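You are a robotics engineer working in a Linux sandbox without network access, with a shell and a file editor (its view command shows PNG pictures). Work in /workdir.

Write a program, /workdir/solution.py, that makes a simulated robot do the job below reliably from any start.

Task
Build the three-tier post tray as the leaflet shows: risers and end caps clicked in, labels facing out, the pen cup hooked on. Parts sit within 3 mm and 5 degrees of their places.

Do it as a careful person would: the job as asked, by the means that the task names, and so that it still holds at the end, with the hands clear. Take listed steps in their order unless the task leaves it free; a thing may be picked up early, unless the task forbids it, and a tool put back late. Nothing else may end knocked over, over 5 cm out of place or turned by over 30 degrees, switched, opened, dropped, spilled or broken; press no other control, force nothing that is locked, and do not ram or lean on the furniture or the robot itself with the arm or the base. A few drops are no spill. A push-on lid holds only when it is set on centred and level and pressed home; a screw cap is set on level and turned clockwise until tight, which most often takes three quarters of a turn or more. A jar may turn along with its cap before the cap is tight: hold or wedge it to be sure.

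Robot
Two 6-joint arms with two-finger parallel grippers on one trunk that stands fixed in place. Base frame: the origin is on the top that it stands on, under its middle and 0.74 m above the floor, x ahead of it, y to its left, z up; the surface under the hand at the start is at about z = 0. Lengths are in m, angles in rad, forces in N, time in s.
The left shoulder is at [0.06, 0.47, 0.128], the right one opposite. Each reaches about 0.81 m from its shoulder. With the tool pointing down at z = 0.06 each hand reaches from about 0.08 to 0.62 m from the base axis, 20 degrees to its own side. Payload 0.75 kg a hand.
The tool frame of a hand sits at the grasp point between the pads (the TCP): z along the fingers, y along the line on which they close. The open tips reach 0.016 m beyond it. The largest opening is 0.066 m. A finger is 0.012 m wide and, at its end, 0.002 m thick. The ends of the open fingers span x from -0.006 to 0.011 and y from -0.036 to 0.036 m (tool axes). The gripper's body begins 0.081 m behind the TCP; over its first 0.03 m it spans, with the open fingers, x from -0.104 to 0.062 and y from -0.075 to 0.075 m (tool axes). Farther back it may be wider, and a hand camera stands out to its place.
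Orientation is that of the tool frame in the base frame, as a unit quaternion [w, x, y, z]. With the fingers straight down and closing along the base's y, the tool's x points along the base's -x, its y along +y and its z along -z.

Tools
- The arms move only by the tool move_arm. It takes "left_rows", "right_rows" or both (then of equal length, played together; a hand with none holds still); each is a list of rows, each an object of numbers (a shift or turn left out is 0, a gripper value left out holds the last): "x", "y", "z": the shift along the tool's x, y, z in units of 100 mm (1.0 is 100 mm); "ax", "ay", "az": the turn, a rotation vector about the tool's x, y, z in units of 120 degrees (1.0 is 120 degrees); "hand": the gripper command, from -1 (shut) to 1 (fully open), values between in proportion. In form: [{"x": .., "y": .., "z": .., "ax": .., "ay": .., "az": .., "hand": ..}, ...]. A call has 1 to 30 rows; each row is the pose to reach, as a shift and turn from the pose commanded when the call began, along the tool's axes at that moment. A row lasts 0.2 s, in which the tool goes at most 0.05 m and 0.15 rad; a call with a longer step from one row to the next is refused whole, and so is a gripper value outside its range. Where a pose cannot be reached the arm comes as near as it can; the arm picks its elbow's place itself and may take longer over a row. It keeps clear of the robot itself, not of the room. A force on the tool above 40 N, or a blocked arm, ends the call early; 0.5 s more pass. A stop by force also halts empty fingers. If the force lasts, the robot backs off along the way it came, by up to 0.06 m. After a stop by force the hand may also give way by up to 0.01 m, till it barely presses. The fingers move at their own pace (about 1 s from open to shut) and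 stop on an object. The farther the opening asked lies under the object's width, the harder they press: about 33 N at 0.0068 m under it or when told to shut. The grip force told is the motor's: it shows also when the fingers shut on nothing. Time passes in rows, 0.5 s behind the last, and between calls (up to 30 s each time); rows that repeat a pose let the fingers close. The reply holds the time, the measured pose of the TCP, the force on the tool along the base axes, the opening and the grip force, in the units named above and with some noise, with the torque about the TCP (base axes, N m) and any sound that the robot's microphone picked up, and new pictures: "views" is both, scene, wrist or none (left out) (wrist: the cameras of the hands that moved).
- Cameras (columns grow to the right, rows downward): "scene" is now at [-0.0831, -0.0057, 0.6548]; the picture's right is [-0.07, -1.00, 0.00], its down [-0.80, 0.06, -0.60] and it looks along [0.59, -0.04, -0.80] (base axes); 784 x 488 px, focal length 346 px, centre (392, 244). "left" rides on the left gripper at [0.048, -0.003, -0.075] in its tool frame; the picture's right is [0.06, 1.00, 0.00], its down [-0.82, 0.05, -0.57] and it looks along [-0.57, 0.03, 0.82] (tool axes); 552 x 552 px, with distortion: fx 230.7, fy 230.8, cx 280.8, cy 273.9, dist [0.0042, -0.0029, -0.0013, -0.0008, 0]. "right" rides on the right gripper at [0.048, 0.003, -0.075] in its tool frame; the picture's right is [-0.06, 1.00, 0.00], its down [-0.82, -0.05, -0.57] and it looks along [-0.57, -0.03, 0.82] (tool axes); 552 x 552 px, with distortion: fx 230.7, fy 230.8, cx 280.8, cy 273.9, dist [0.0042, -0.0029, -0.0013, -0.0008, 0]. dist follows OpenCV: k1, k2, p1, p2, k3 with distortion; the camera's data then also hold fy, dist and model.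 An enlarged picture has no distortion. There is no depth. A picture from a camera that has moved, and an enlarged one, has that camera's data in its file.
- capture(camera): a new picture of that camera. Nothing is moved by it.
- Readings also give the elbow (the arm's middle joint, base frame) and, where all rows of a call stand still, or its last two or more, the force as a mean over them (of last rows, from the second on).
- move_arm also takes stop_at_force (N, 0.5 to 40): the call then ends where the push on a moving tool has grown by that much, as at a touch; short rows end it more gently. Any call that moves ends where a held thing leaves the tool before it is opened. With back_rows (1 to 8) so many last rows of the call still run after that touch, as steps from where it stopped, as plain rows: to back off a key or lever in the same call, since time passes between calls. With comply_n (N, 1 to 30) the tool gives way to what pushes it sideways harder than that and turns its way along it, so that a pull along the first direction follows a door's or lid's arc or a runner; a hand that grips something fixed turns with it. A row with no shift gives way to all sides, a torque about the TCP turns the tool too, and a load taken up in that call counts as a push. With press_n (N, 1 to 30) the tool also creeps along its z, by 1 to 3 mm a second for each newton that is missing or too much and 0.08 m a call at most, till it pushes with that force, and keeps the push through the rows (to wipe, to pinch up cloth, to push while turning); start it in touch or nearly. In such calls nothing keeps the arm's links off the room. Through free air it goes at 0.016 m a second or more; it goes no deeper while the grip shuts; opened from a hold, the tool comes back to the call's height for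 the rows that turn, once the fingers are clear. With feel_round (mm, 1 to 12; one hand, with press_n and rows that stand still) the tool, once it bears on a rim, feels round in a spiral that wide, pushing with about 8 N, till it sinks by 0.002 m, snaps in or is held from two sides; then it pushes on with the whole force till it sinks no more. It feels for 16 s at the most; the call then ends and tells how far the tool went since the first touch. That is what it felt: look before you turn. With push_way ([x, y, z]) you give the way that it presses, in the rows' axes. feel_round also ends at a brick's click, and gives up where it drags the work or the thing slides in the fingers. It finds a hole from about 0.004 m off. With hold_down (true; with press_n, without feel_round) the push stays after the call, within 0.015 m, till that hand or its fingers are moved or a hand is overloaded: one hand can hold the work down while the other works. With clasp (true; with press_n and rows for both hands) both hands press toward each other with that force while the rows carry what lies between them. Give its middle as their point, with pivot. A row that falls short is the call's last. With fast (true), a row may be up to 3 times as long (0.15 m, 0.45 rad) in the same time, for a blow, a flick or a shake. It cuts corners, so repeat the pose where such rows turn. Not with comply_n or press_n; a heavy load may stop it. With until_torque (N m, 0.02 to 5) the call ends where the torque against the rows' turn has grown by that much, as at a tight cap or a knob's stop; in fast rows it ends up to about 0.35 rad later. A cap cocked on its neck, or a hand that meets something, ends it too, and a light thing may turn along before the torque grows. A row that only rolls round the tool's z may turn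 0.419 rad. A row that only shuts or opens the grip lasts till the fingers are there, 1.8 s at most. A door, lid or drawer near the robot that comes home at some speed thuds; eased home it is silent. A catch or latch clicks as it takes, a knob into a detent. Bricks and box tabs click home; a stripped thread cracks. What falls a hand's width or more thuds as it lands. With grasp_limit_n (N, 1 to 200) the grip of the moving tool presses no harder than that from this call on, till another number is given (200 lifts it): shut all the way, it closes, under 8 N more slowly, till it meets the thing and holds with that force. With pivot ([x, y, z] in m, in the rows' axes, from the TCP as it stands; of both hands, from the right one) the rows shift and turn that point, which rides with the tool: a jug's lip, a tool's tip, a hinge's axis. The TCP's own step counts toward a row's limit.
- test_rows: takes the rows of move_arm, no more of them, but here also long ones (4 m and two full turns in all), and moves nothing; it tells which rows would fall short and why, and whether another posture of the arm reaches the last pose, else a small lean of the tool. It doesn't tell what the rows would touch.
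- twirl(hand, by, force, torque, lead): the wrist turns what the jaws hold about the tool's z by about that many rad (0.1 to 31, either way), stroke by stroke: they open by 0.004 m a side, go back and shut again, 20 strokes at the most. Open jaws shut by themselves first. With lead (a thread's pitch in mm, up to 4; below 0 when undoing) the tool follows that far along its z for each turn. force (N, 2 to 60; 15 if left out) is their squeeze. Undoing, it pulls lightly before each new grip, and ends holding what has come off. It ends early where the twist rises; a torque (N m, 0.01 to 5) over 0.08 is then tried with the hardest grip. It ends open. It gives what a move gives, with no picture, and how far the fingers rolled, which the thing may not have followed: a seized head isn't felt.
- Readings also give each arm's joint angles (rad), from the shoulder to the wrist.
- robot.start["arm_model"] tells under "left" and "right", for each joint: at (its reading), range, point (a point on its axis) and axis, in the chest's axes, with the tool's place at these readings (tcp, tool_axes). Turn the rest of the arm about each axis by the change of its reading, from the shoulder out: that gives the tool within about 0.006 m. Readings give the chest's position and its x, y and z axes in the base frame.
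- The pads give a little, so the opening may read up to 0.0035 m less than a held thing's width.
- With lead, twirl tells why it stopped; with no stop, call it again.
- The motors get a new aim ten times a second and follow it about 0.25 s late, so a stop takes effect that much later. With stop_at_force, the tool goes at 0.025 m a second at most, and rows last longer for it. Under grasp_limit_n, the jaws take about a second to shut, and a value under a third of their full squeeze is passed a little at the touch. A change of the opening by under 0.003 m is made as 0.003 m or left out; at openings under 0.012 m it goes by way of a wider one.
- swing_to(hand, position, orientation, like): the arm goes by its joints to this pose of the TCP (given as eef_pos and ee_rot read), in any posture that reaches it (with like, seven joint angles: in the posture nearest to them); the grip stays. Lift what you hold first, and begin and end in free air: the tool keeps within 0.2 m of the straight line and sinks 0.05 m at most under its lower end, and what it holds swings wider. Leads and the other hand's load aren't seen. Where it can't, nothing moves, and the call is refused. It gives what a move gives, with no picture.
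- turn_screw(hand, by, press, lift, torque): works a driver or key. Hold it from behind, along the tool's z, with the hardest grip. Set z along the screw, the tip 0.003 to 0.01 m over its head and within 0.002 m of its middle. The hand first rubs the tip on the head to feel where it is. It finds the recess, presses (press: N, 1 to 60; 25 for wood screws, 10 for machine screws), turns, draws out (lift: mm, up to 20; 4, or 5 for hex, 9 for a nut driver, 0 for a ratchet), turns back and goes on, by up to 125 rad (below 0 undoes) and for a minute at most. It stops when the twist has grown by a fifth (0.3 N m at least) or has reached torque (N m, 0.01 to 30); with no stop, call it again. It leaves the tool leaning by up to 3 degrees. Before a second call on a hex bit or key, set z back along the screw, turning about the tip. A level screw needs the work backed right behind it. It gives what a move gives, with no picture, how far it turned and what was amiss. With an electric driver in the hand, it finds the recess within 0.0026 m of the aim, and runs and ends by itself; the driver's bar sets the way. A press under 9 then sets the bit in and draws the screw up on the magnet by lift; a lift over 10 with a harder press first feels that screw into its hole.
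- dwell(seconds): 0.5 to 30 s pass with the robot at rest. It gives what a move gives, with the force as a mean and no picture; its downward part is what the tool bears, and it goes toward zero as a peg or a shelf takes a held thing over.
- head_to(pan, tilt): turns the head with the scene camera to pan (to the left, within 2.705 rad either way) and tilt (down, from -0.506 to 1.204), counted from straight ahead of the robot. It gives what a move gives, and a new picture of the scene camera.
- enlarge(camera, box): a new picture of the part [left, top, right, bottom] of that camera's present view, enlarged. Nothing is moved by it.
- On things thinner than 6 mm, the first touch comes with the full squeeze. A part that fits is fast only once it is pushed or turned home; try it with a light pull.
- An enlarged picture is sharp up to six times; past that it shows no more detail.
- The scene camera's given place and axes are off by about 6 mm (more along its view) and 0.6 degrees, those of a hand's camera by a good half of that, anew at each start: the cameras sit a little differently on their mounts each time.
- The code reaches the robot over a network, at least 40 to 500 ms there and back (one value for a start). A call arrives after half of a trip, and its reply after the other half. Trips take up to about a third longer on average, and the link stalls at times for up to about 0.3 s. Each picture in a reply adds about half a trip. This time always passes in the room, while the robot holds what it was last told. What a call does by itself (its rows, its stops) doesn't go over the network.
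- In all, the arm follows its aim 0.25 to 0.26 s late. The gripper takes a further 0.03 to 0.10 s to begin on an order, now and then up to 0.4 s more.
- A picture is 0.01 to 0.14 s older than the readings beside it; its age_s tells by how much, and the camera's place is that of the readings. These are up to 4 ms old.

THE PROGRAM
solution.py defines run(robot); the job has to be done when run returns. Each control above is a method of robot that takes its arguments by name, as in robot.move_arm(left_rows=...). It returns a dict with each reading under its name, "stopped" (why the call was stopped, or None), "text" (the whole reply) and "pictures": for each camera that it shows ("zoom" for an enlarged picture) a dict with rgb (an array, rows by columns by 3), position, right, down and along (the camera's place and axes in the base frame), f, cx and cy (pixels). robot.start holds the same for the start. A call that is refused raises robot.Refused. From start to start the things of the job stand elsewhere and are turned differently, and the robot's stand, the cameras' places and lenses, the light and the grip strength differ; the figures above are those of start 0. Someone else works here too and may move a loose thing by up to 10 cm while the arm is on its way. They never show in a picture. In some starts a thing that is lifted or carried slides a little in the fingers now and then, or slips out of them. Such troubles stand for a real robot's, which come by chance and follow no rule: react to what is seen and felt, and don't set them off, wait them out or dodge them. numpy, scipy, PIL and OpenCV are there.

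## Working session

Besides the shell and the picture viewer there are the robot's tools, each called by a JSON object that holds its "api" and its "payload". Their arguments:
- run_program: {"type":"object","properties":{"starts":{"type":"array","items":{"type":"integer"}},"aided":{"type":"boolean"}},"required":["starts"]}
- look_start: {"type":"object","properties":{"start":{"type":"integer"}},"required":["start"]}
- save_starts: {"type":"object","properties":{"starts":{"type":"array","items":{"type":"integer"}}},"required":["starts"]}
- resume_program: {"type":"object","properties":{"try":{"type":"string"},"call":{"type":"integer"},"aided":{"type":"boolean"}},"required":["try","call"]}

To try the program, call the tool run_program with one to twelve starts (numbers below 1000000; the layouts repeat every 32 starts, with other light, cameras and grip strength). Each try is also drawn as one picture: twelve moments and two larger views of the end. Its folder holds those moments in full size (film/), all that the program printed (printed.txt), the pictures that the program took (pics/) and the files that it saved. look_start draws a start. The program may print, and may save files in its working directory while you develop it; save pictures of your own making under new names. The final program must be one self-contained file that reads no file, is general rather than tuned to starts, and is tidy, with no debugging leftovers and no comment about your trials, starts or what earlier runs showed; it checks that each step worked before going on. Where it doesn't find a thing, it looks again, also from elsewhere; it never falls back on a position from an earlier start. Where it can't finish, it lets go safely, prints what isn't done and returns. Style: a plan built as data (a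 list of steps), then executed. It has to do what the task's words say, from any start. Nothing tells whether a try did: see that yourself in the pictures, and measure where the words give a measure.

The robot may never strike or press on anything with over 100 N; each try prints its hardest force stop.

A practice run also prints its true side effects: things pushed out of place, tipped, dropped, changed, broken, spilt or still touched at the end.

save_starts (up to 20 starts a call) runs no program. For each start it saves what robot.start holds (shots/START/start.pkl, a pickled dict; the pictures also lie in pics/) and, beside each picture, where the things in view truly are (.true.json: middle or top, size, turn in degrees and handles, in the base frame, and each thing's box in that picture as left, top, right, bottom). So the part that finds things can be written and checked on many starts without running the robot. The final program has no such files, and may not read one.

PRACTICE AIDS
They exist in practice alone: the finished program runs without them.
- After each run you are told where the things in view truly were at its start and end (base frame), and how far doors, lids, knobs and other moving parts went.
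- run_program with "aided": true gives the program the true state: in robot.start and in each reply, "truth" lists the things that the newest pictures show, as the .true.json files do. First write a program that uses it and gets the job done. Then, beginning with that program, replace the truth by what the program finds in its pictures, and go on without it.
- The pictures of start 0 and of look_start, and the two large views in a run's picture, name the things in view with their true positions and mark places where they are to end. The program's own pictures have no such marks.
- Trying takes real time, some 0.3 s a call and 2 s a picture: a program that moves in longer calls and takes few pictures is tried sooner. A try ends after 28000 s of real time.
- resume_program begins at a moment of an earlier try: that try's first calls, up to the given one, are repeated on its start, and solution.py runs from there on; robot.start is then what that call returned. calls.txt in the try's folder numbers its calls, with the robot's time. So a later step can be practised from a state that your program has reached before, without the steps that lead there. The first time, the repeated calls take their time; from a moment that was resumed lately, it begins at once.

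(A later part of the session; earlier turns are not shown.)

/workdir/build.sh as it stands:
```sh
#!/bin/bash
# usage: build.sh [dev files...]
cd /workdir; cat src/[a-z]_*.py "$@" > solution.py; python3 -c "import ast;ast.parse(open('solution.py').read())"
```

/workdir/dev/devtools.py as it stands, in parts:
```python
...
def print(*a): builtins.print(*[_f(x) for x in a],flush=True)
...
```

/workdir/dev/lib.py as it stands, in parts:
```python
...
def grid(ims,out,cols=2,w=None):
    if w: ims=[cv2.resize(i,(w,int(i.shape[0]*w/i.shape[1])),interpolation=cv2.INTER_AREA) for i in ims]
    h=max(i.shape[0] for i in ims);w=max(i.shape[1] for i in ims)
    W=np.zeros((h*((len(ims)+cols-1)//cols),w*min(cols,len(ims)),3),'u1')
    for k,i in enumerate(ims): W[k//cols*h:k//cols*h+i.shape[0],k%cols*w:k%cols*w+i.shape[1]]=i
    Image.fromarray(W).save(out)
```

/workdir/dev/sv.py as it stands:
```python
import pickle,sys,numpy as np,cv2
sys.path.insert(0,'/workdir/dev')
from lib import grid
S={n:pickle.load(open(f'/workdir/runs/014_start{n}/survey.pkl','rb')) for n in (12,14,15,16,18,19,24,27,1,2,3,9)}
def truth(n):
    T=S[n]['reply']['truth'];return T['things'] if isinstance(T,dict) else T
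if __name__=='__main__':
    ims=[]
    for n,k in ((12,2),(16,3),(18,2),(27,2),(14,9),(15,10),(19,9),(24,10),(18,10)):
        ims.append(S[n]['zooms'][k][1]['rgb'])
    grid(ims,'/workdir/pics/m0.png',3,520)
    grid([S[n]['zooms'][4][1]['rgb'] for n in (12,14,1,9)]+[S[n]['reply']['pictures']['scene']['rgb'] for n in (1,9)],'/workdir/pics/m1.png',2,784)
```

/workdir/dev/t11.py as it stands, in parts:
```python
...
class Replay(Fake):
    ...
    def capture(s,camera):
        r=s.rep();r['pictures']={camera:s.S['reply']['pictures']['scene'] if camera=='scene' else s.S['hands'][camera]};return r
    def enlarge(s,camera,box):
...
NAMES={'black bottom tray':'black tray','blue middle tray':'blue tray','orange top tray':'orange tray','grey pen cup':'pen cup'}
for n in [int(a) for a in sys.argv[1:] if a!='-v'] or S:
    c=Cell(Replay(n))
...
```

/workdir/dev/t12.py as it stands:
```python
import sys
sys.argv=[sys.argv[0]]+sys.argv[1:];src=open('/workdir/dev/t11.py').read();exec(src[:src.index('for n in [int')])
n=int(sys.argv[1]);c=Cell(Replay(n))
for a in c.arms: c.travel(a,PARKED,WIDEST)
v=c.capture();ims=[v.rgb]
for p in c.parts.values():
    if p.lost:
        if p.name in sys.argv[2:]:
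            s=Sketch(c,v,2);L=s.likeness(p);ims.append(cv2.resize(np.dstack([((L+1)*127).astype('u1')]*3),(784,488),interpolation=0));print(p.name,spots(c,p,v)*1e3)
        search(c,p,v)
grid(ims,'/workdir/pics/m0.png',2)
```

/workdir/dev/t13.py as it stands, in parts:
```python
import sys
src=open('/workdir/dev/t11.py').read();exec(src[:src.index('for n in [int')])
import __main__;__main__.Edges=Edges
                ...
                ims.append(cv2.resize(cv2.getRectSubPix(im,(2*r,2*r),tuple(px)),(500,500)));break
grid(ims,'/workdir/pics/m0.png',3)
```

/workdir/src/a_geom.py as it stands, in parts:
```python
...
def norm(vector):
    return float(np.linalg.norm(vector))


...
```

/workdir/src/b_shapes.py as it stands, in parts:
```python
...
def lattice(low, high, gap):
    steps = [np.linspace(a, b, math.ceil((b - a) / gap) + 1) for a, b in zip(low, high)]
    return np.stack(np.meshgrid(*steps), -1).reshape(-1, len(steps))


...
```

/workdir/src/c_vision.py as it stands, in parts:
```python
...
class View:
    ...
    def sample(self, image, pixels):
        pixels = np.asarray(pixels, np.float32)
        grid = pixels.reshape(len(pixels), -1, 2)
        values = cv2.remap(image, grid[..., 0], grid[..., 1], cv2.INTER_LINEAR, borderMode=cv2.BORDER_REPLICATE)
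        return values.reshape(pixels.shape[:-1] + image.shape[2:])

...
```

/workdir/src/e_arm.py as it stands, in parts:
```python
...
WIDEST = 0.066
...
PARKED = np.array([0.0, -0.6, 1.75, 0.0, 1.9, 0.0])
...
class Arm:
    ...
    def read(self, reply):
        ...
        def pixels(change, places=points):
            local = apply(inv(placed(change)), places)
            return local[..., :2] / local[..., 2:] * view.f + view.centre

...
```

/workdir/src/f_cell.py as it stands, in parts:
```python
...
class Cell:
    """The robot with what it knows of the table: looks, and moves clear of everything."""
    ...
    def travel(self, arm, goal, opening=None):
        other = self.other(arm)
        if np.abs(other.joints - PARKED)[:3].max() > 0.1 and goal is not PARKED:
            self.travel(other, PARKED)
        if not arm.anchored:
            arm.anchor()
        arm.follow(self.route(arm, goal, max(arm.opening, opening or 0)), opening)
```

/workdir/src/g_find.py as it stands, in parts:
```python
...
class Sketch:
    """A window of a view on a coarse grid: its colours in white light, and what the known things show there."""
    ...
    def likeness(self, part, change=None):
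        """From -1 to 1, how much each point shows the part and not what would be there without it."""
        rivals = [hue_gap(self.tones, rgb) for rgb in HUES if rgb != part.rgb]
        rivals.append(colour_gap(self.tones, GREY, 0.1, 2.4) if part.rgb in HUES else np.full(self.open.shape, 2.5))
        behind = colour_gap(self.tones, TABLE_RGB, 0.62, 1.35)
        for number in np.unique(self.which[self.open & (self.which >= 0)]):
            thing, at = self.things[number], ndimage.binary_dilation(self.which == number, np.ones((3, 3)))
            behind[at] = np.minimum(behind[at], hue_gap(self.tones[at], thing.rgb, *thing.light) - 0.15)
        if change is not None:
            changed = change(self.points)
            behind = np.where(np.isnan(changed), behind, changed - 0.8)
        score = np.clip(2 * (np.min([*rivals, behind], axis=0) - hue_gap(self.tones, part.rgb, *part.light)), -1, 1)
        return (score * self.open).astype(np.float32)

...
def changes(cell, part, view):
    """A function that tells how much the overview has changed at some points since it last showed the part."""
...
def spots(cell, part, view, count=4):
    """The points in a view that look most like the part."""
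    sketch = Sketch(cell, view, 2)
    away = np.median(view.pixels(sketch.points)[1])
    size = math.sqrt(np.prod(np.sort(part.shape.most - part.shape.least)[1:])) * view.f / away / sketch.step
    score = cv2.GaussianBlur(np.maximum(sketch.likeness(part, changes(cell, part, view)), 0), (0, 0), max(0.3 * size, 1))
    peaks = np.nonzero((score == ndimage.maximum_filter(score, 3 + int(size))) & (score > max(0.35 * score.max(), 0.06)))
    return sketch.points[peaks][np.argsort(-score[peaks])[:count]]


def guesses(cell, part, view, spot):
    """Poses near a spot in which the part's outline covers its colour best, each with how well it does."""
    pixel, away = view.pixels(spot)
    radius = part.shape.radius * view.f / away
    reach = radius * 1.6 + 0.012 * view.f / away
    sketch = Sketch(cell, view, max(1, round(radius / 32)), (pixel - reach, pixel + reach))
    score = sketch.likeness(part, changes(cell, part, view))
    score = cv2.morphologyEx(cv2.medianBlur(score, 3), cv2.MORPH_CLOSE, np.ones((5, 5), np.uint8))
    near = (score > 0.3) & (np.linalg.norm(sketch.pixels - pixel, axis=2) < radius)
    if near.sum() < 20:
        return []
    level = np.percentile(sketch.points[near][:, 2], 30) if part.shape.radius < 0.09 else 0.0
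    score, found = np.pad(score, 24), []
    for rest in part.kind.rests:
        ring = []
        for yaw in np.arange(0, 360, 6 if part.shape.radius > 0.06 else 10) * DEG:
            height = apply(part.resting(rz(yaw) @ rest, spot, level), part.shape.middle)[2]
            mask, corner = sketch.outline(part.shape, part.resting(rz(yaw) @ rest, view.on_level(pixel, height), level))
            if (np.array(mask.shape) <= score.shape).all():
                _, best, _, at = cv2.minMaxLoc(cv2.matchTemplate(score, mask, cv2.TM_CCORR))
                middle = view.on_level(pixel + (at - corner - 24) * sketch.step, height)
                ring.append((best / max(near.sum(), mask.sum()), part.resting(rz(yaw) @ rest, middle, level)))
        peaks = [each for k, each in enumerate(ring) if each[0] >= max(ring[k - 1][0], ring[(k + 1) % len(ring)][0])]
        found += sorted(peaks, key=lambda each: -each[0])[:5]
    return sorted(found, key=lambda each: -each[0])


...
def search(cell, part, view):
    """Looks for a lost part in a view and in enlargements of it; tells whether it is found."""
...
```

```bash
cd /workdir && python3 dev/t11.py -v 15 16 18 27 | grep -E "green|leafl|red l" | cut -c1-150 | grep -v "^[0-9]* [0-9]*s"; cat > dev/t14.py <<'E'
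import sys
src=open('/workdir/dev/t11.py').read();exec(src[:src.index('for n in [int')])
ims=[]
for a in sys.argv[1:]:
    n,name=a.split(':');n=int(n);c=Cell(Replay(n))
    for a in c.arms: c.travel(a,PARKED,WIDEST)
    v=c.capture()
    for p in c.parts.values():
        if p.lost:
            if p.name==name:
                sp=spots(c,p,v);print(sp*1e3);sp=sp[0];z=c.enlarge(v,sp+lattice(*np.outer((-1, 1), (1, 1, 0.3)) * p.shape.radius, 9),6)
                px,d=z.pixels(sp);r=p.shape.radius*z.f/d*1.6;s=Sketch(c,z,1,(px-r,px+r));L=s.likeness(p)
                ims+=[cv2.resize(z.sample(z.rgb,s.pixels),(380,380)),cv2.resize(np.dstack([((L+1)*127).astype('u1')]*3),(380,380))];break
            search(c,p,v)
grid(ims,'/workdir/pics/m0.png',4)
E
python3 dev/t14.py "15:green label" "16:green label" "18:green label" "27:green label" "15:red label" 16:leaflet
```

```text
   guess leaflet [533.7 195.6   0. ] 0 30 cover 0.88 due 240 share 0.78 merit 1.84
15 green label NOT FOUND
   guess red label [ 199.6 -177.     0. ] 80 0 cover 0.69 due 82 share 0.49 merit 1.22
   guess red label [ 199.6 -177.     0. ] -100 0 cover 0.69 due 82 share 0.49 merit 1.22
   guess red label [ 199.6 -177.    28. ] 80 180 cover 0.69 due 141 share 0.11 merit 0.83
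   guess red label [ 199.6 -177.    28. ] -100 180 cover 0.69 due 141 share 0.11 merit 0.83
   guess red label [ 199.6 -176.9    0. ] 80 0 cover 0.68 due 81 share 0.48 merit 1.20
   guess red label [ 199.6 -176.9    0. ] -100 0 cover 0.68 due 81 share 0.48 merit 1.20
   guess red label [ 199.6 -176.9   28. ] 80 180 cover 0.68 due 141 share 0.11 merit 0.81
   guess red label [ 199.6 -176.9   28. ] -100 180 cover 0.68 due 141 share 0.11 merit 0.81
   guess leaflet [463.8  30.1   0. ] 80 30 cover 0.55 due 124 share 0.04 merit 0.60
   guess leaflet [637.7  93.9   0. ] -70 30 cover 0.54 due 95 share 0.05 merit 0.59
   guess leaflet [612.5 142.    0. ] -40 30 cover 0.44 due 89 share 0.13 merit 0.58
   guess leaflet [470.2 108.1   0. ] 40 30 cover 0.40 due 131 share 0.08 merit 0.49
16 leaflet NOT FOUND
16 green label NOT FOUND
   guess red label [ 185.8 -222.3    0. ] 140 0 cover 0.68 due 92 share 0.67 merit 1.41
   guess red label [ 185.8 -222.3    0. ] -40 0 cover 0.68 due 92 share 0.67 merit 1.41
   guess red label [ 185.8 -222.3   28. ] 140 180 cover 0.67 due 155 share 0.33 merit 1.06
   guess red label [ 185.8 -222.3   28. ] -40 180 cover 0.67 due 155 share 0.33 merit 1.06
   guess leaflet [538.4 208.9   0. ] 0 30 cover 0.85 due 146 share 0.78 merit 1.75
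18 green label NOT FOUND
   guess red label [ 213.1 -186.9    0. ] 30 0 cover 0.47 due 93 share 0.60 merit 1.13
   guess red label [ 213.1 -186.9    0. ] -150 0 cover 0.47 due 93 share 0.60 merit 1.13
   guess red label [ 213.1 -186.9   28. ] 30 180 cover 0.47 due 157 share 0.34 merit 0.87
   guess red label [ 213.1 -186.9   28. ] -150 180 cover 0.47 due 157 share 0.34 merit 0.87
   guess leaflet [550.8 285.5   0. ] -10 30 cover 0.86 due 140 share 0.77 merit 1.75
27 green label NOT FOUND
   guess red label [ 181.1 -322.6   28. ] 160 180 cover 0.64 due 168 share 0.52 merit 1.26
   guess red label [ 181.1 -322.6   28. ] -20 180 cover 0.64 due 168 share 0.52 merit 1.26
   guess red label [ 181.1 -322.6    0. ] 160 0 cover 0.64 due 112 share 0.82 merit 1.55
   guess red label [ 181.1 -322.6    0. ] -20 0 cover 0.64 due 112 share 0.82 merit 1.55
[[ 200.8 -366.9    0. ]]
[[ 319.3 -488.3    0. ]]
[[ 169.  -303.2    0. ]]
[[ 332.3 -151.3    0. ]]
[[ 210.2 -165.6    0. ]
 [ 205.6 -198.9    0. ]]
[[598.4  59.4   0. ]]
```

View /workdir/pics/m0.png

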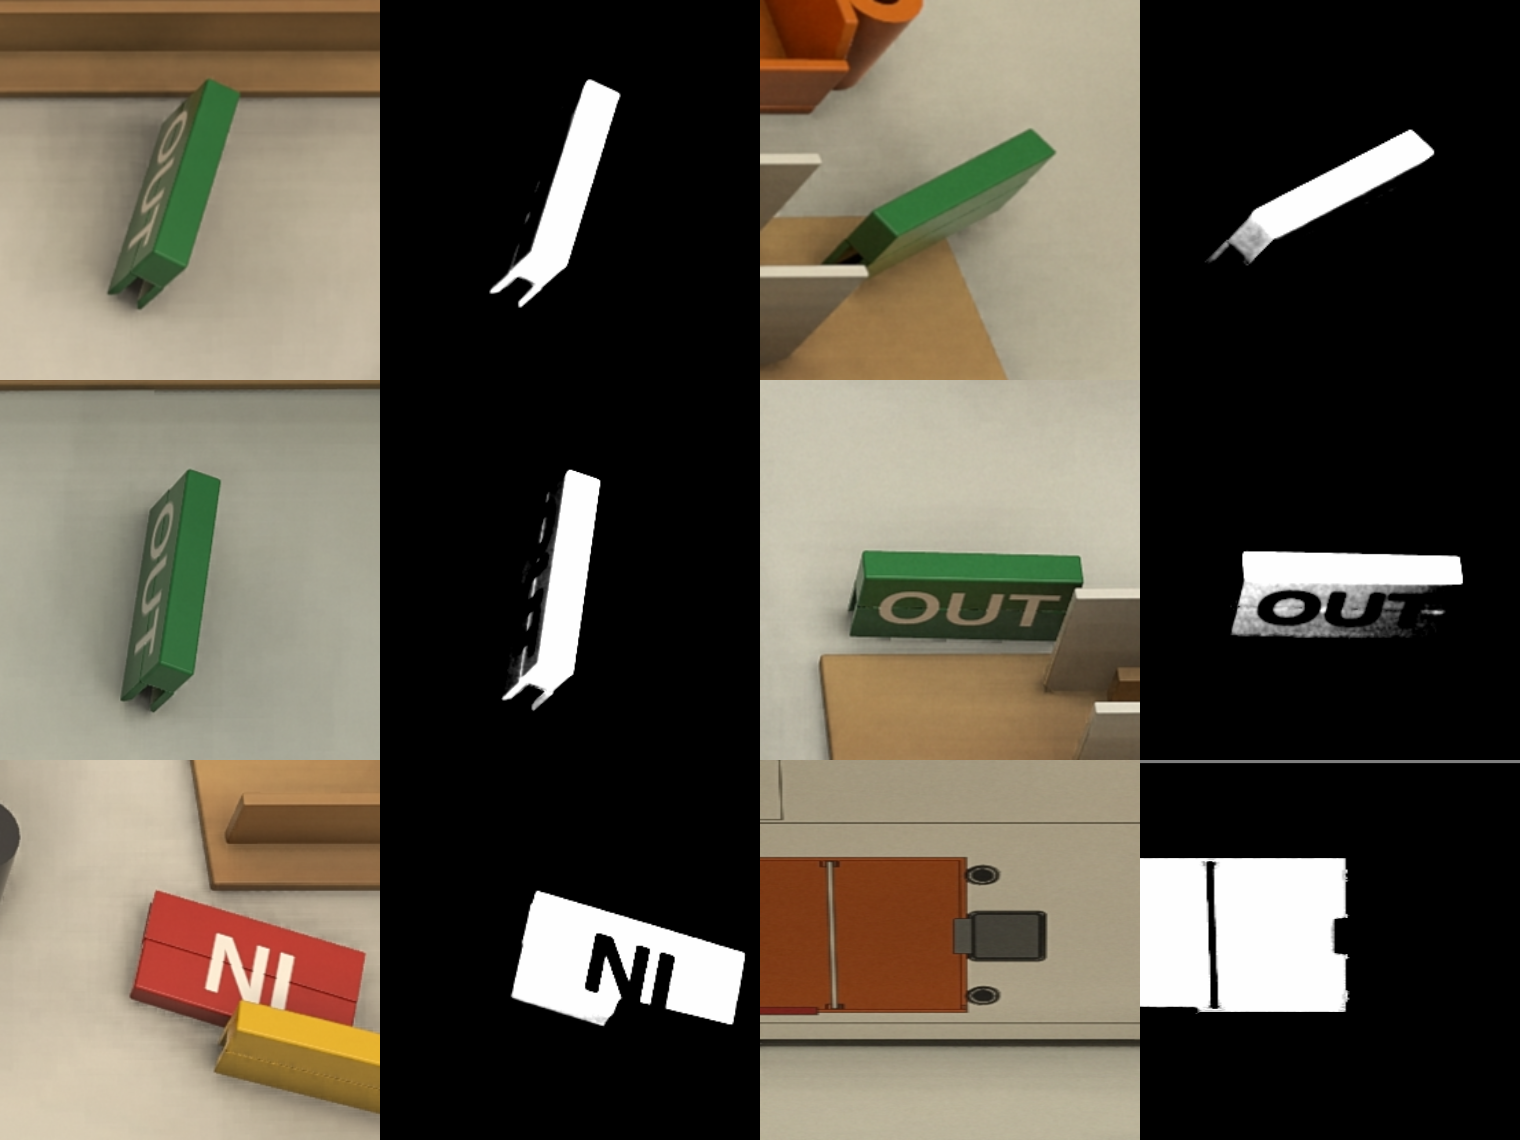

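```bash
cd /workdir && python3 - <<'E'
def sub(f,a,b,n=1):
    s=open(f).read();assert s.count(a)>=1,(f,a);open(f,'w').write(s.replace(a,b) if n==0 else s.replace(a,b,n))
f='src/g_find.py'
sub(f,'''        return (score * self.open).astype(np.float32)''','''        foreign = np.clip(behind - 1, np.where(self.which < 0, -1, -0.5), 0.25)
        return (np.maximum(score, foreign) * self.open).astype(np.float32)''')
sub(f,"np.maximum(sketch.likeness(part, changes(cell, part, view)), 0), (0, 0), max(0.3 * size, 1))","np.maximum(sketch.likeness(part, changes(cell, part, view)) - 0.25, 0), (0, 0), max(0.3 * size, 1))")
sub(f,"max(0.35 * score.max(), 0.06)","max(0.35 * score.max(), 0.04)")
sub(f,"(score > 0.3) & (np.linalg.norm(sketch.pixels - pixel, axis=2) < radius)","(score > 0.3) & (np.linalg.norm(sketch.pixels - pixel, axis=2) < reach)")
sub(f,"ring.append((best / max(near.sum(), mask.sum()), ","ring.append((best / max(near.sum(), 0.6 * mask.sum()), ")
E
./build.sh; python3 dev/t12.py 16 leaflet "green label" "pen cup";python3 dev/t11.py 15 16 18 27 | cut -c1-380
```

```text
leaflet [[598.1  59.7   0. ]]
pen cup [[ 542.  -111.6    0. ]
 [  48.8    2.6    0. ]]
green label [[ 317.8 -486.7    0. ]]
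15 8s bla [12.6 -2.1 -0.5] 0; blu [13.4 -2.1 -0.5] 0; ora [13.2 -3.7 -0.2] 0; gre [11.9 -3.3  0.2] 0; yel [12.  -2.8 -0.4] 0; red [11.9 -2.7  0.8] 0 lean 89/90; pen [10.8 -3.   2.3] 0 [('leaflet', array([527.9, 197.3]), 0), ('rack', array([271.1, 307.9]), 0), ('stand', array([ 285.8, -303.4]), 0)]
16 8s bla [ 7.5  3.9 -0.6] 0; blu [ 5.2  5.1 -0.5] 0; ora [9.5 4.2 0.3] 0; gre [13.2 -0.6 -4.7] 0; yel [9.6 2.5 0.1] 0; red [6.7 3.9 2.9] 0 unread; pen [ 7.9  5.1 -0.1] 0 [('leaflet', array([527.5, 153.3]), 5), ('rack', array([263.1, 263.9]), 0), ('stand', array([ 283. , -347.1]), 0)]
18 8s bla [ 6.4 -6.1 -0.2] 0; blu [ 8.1 -6.5 -0.7] 0; ora [ 5.7 -7.8  0.2] 0; gre [ 5.2 -6.3 -0.9] 0; yel [ 6.4 -7.5 -0.2] 0; red [ 6.2 -6.6 -3.9] 0 lean 6/10; pen [10.5 -6.2 -3.4] 0 [('leaflet', array([526.6, 201. ]), 2), ('rack', array([266.2, 304.1]), 0), ('stand', array([ 278.7, -306.9]), 0)]
27 7s bla [ 3.2  7.3 -0.4] 0; blu [ 0.7  9.2 -0.6] 0; ora [ 6.   8.3 -0. ] 0; gre [ 5.5  6.6 -1.3] 0; yel [5.9 6.3 1.1] 0; red [5.7 5.5 0.2] 0; pen [2.3 8.  1.8] 0 [('leaflet', array([522.6, 286.6]), 0), ('rack', array([259.3, 366.8]), 0), ('stand', array([ 278.9, -243.7]), 0)]
```

View /workdir/pics/m0.png

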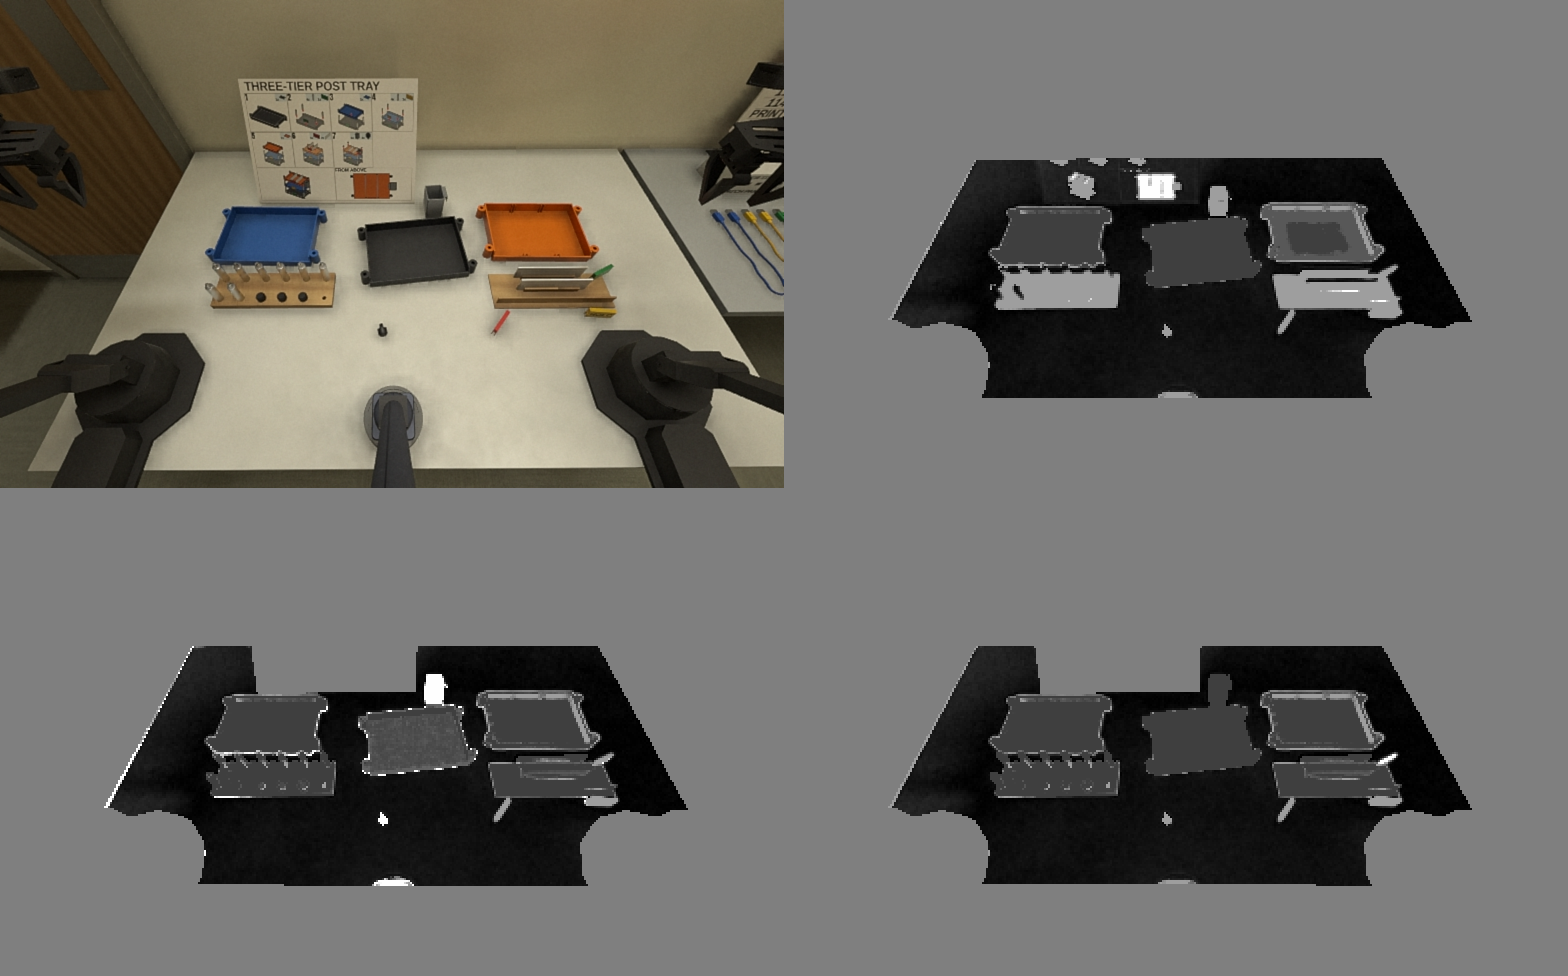

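```bash
cd /workdir && grep -v settle runs/013_start4/printed.txt | cut -c1-170 | awk '/^== green/,/^== r3/' | head -70; grep -v settle runs/013_start4/printed.txt | cut -c1-170 | awk '/^== d1/,/^== d-1/' ; grep -v settle runs/013_start4/printed.txt | cut -c1-170 | awk '/^== r8/,/^== r9/'; grep -E "^==|hover|near|  at " runs/013_start4/printed.txt | cut -c1-32 | tr '\n' ' ' | sed 's/==/\n==/g'
```

```text
== green call 27 ['left', '[-0.0 -7.0 31.7 -111.2 111.2 28.4]', 5.53] 1.116
  hover [[67.08, 0.89]]
  near [[74.78, 0.86]]
  at [[83.49, 0.86]] [-0.7 -0.5 -0.0 0.1 0.2 -0.3]
  grip 0.053 32.7
  lifted [0.5 -1.0 -3.6] 0.02 [[64.35, 0.86]] [-2.5 -0.0 -1.5 -0.0 -0.2 -0.1] 0.053
  look [[42.72, 0.21], [218.68, 0.59]] [1.7 2.3 30.1 1.7 2.6 31.0]
  look [[45.28, 0.35], [204.45, 0.5]] [-0.5 1.6 15.7 -0.5 1.4 15.5]
  lined True [0.3 0.5 17.8 0.3 0.3 17.6]
  down [0.4 -1.3 11.6 0.4 -1.3 11.6] [3.3 -15.3 -0.6]
  down [0.8 -0.8 6.5 0.8 -0.7 6.7] [0.8 -6.0 0.0]
  home [0.8 -0.5 0.4 0.8 -0.7 0.6] [-1.2 2.3 9.3]
  look [[37.72, 0.36], [160.76, 0.4]] [2.7 -0.4 1.4 2.7 -0.1 2.0]
  pushed [2.6 -1.0 1.0 2.6 -0.6 1.3] [1.2 -5.2 16.5]
  snap False [[39.64, 0.28]] [0.7 0.4 -0.8 0.7 0.4 -1.0]
[[35.11, 0.3]] [1.0 0.2 -0.5 1.0 0.1 -0.8]
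== r5 call 57 ['left', '[0.0 0.0 16.0 0.0 157.1 0.0]', 0.88] 0.5197
  hover [[19.2, 0.55]]
  near [[24.0, 0.61]]
  at [[33.68, 0.54]] [-0.5 -0.5 -1.4 -0.0 -0.3 0.2]
  grip 0.0144 33.0
  lifted [-0.6 -0.9 -4.5] 0.02 [[25.44, 0.66]] [-1.1 0.0 -0.9 0.0 0.2 -0.0] 0.0144
  look [[25.44, 0.61], [109.83, 0.82]] [-1.8 -0.0 21.8]
  look [[25.44, 0.6], [111.98, 0.82]] [0.2 1.0 20.0]
  lined True [0.4 -0.0 15.3]
  down [-0.6 0.7 8.1] [-2.6 3.5 1.5]
  down [-0.4 1.1 3.1] [0.2 -0.2 1.3]
  home [0.4 0.1 -0.2] [0.8 -0.4 4.8]
  look [[25.04, 0.56], [112.53, 0.8]] [0.8 -0.4 0.0]
  pushed [-1.4 0.7 -7.6] [1.3 -2.4 20.7]
  snap False [[20.64, 0.65]] [0.9 -0.2 0.4]
  press look [[14.4, 0.58]]
  press 6.0 [0.1 -0.7 0.5] [2.3 -4.6 13.0] 0.0091
   #92 t=116 heard: snap
  press 14.0 [-0.5 -0.0 -0.7] [3.1 -4.3 22.0] 0.0091
  pressed True [[14.16, 0.49]] [0.8 -0.2 0.3]
== r4 call 95 ['left', '[0.0 0.0 16.0 0.0 162.8 0.0]', 0.81] 0.6194
  hover [[15.04, 0.57]]
  near [[17.68, 0.61]]
  at [[25.36, 0.66]] [0.0 0.0 0.6 -0.2 -0.2 0.3]
  grip 0.0144 33.3
  lifted [-0.4 -0.7 -3.6] 0.02 [[20.4, 0.46]] [-0.1 0.0 1.1 -0.0 0.3 0.0] 0.0144
  look [[20.4, 0.56], [129.5, 0.66]] [-0.9 0.8 25.4]
  look [[20.4, 0.54], [128.31, 0.66]] [0.2 -0.3 16.4]
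  lined True [0.2 -0.4 12.6]
  down [1.0 0.1 8.9] [0.8 -0.6 2.5]
  down [1.0 0.2 4.7] [-0.1 -0.1 1.7]
  home [0.7 -0.2 0.4] [0.1 -0.2 1.8]
  look [[20.4, 0.54], [118.77, 0.62]] [0.7 0.2 0.8]
   #114 t=143 heard: snap
  pushed [-0.2 0.8 -1.6] [0.9 -1.5 20.2]
  snap True [[16.64, 0.57]] [0.0 0.3 -0.0]
== r3 call 118 ['left', '[0.0 0.0 16.0 0.0 157.1 0.0]', 0.83] 1.0808
== d1 call 474 ['right', '[-0.0 -1.9 38.5 -111.2 111.2 28.4]', 1.79] 0.1142
  hover [[60.8, 0.49]]
  near [[64.6, 0.38]]
  at [[74.56, 0.35]] [-0.9 -1.0 0.2 -0.1 0.2 0.2]
  grip 0.0017 33.0
  lifted [-1.0 0.3 -3.6] 0.02 [[60.74, 0.29]] [-0.9 -0.2 0.1 -0.2 0.2 0.1] 0.0017
  look [[69.6, 0.15], [115.67, 0.58]] [0.0 0.6 43.9 -1.5 0.5 43.1]
  watch [[40.2, 0.77], [238.56, 0.49]] [-0.0 1.1 44.8 -0.9 1.1 43.0]
  look [[67.6, 0.17], [100.02, 0.6]] [-0.0 0.1 36.1 -0.0 0.1 36.5]
  watch [[43.4, 0.76], [221.33, 0.54]] [0.1 -0.3 36.3 0.1 -0.3 36.2]
  lined True [-1.0 0.3 31.8 -0.1 0.3 32.1]
  down [-1.2 0.4 25.2 -1.2 0.4 26.2] [2.5 10.5 2.7]
  down [-0.2 -1.0 18.5 -0.3 -1.0 17.7] [0.1 0.1 1.6]
  home [-0.5 0.5 0.8 -0.2 0.5 2.4] [3.2 8.9 4.0]
  look [[70.2, 0.25], [57.83, 0.42]] [0.3 0.7 1.1 0.5 0.7 3.0]
  watch [[40.0, 0.76], [221.18, 0.51]] [0.1 0.7 1.3 0.3 0.7 2.8]
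  pushed [-0.2 1.0 -0.2 0.0 1.0 1.6] [0.5 2.9 11.1]
  snap False [[62.8, 0.46]] [0.2 -0.0 -0.7 -0.5 -0.0 -0.0]
[[230.4, 0.74]] [0.3 0.9 -0.1 0.1 0.9 0.1]
== d-1 call 506 ['right', '[-0.0 -1.9 38.5 -111.2 111.2 28.4]', 1.66] 0.1202
== r8 call 541 ['left', '[-7.0 0.0 18.7 0.0 151.4 0.0]', 2.77] 1.0942
  hover [[18.2, 0.5]]
  near [[26.5, 0.57]]
  at [[34.1, 0.64]] [1.4 -0.2 1.4 -0.0 -0.1 0.0]
  grip 0.0184 32.6
  lifted [-0.6 -1.0 -3.9] 0.02 [[29.6, 0.7]] [1.2 0.0 1.5 0.1 1.3 -0.1] 0.0184
  look [[29.6, 0.77], [137.07, 0.63]] [-0.5 -0.1 24.8]
  look [[31.6, 0.76], [144.36, 0.58]] [0.2 -0.7 18.1]
  lined True [0.1 -0.4 12.6]
  down [1.4 -0.7 11.2] [5.1 -8.0 2.5]
  down [2.2 -1.3 10.7] [3.9 -8.7 4.7]
  nudged [2.3 -1.3 10.5] [-2.3 5.7 2.5]
  look [[28.82, 0.72], [147.0, 0.56]] [2.6 -1.8 10.7]
  look [[31.6, 0.76], [145.39, 0.58]] [0.5 -0.4 17.3]
  lined True [0.7 -0.4 13.3]
  down [1.6 -0.9 10.7] [4.8 -9.2 3.9]
  down [2.0 -1.6 10.7] [3.2 -7.2 3.6]
  nudged [1.7 -1.4 10.6] [-0.9 3.7 4.0]
  look [[28.61, 0.71], [147.24, 0.54]] [2.3 -1.6 10.1]
  look [[31.9, 0.77], [146.3, 0.58]] [1.3 0.3 16.9]
  lined True [0.7 -0.0 14.4]
  down [0.0 0.2 8.1] [5.4 -9.5 3.7]
  down [0.4 -0.1 5.4] [4.4 -9.1 2.3]
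  home [0.8 -0.6 0.9] [4.8 -8.7 3.5]
  look [[27.9, 0.56], [141.68, 0.53]] [0.8 -0.7 0.8]
   #578 t=816 heard: snap
  pushed [0.6 -0.6 -1.1] [1.4 0.3 20.2]
  snap True [[26.05, 0.67]] [0.2 0.0 -0.1]
[[24.68, 0.69]] [0.6 -0.2 -0.5]
== r9 call 585 ['left', '[-4.3 0.0 19.9 0.0 162.8 0.0]', 2.04] 1.8504

== black call 9 ['left', '[0.4 7   hover [[90.77, 0.63]]   near [[104.5, 0.67]]   at [[113.45, 0.68]] [0.1 -0.5  
== green call 27 ['left', '[-0.0   hover [[67.08, 0.89]]   near [[74.78, 0.86]]   at [[83.49, 0.86]] [-0.7 -0.5  
== r5 call 57 ['left', '[0.0 0.0   hover [[19.2, 0.55]]   near [[24.0, 0.61]]   at [[33.68, 0.54]] [-0.5 -0.5  
== r4 call 95 ['left', '[0.0 0.0   hover [[15.04, 0.57]]   near [[17.68, 0.61]]   at [[25.36, 0.66]] [0.0 0.0 0. 
== r3 call 118 ['left', '[0.0 0.   hover [[17.36, 0.28]]   near [[24.0, 0.42]]   at [[32.32, 0.44]] [-0.2 0.4 - 
== r2 call 149 ['left', '[0.0 0.   hover [[18.08, 0.28]]   near [[24.0, 0.4]]   at [[31.92, 0.48]] [-0.2 0.4 0 
== blue call 187 ['left', '[-0.8   hover [[49.48, 0.62]]   near [[55.87, 0.57]]   at [[74.26, 0.53]] [-0.9 1.0 1 
== yellow call 243 ['right', '[-   hover [[36.49, 0.25]]   near [[63.0, 0.29]]   at [[51.45, 0.26]] [-0.5 -0.9  
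== r1 call 271 ['left', '[0.0 0.   hover [[23.52, 0.41]]   near [[27.84, 0.45]]   at [[29.84, 0.48]] [0.4 -0.4 - 
== r0 call 312 ['left', '[0.0 0.   hover [[14.72, 0.54]]   near [[21.84, 0.62]]   at [[31.6, 0.64]] [1.1 -0.2 0. 
== r7 call 337 ['left', '[0.0 0.   hover [[17.52, 0.47]]   near [[23.76, 0.5]]   at [[30.72, 0.57]] [1.0 0.1 1. 
== r6 call 361 ['left', '[0.0 0.   hover [[16.32, 0.6]]   near [[24.64, 0.7]]   at [[32.4, 0.67]] [0.5 -0.1 -1 
== orange call 385 ['right', '[1   hover [[123.89, 0.38]]   near [[143.81, 0.39]]   at [[166.62, 0.38]] [-1.0 0.1  
== red call 447 ['right', '[0.8    hover [[36.82, 0.15]]   near [[38.97, 0.28]]   at [[66.95, 0.32]] [0.4 1.6 -0 
== d1 call 474 ['right', '[-0.0    hover [[60.8, 0.49]]   near [[64.6, 0.38]]   at [[74.56, 0.35]] [-0.9 -1.0  
== d-1 call 506 ['right', '[-0.0   hover [[62.4, 0.67]]   near [[68.4, 0.49]]   at [[80.88, 0.35]] [-1.7 -0.2  
== r8 call 541 ['left', '[-7.0 0   hover [[18.2, 0.5]]   near [[26.5, 0.57]]   at [[34.1, 0.64]] [1.4 -0.2 1. 
== r9 call 585 ['left', '[-4.3 0   hover [[18.35, 0.42]]   near [[19.65, 0.5]]   at [[23.1, 0.54]] [0.6 -1.0 1. 
== r10 call 611 ['left', '[-4.3    hover [[19.2, 0.48]]   near [[20.65, 0.5]]   at [[24.1, 0.57]] [1.1 0.7 0.5 
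== r11 call 640 ['left', '[-4.3    hover [[19.2, 0.6]]   near [[20.65, 0.64]]   at [[21.95, 0.71]] [0.3 1.0 -1 
```

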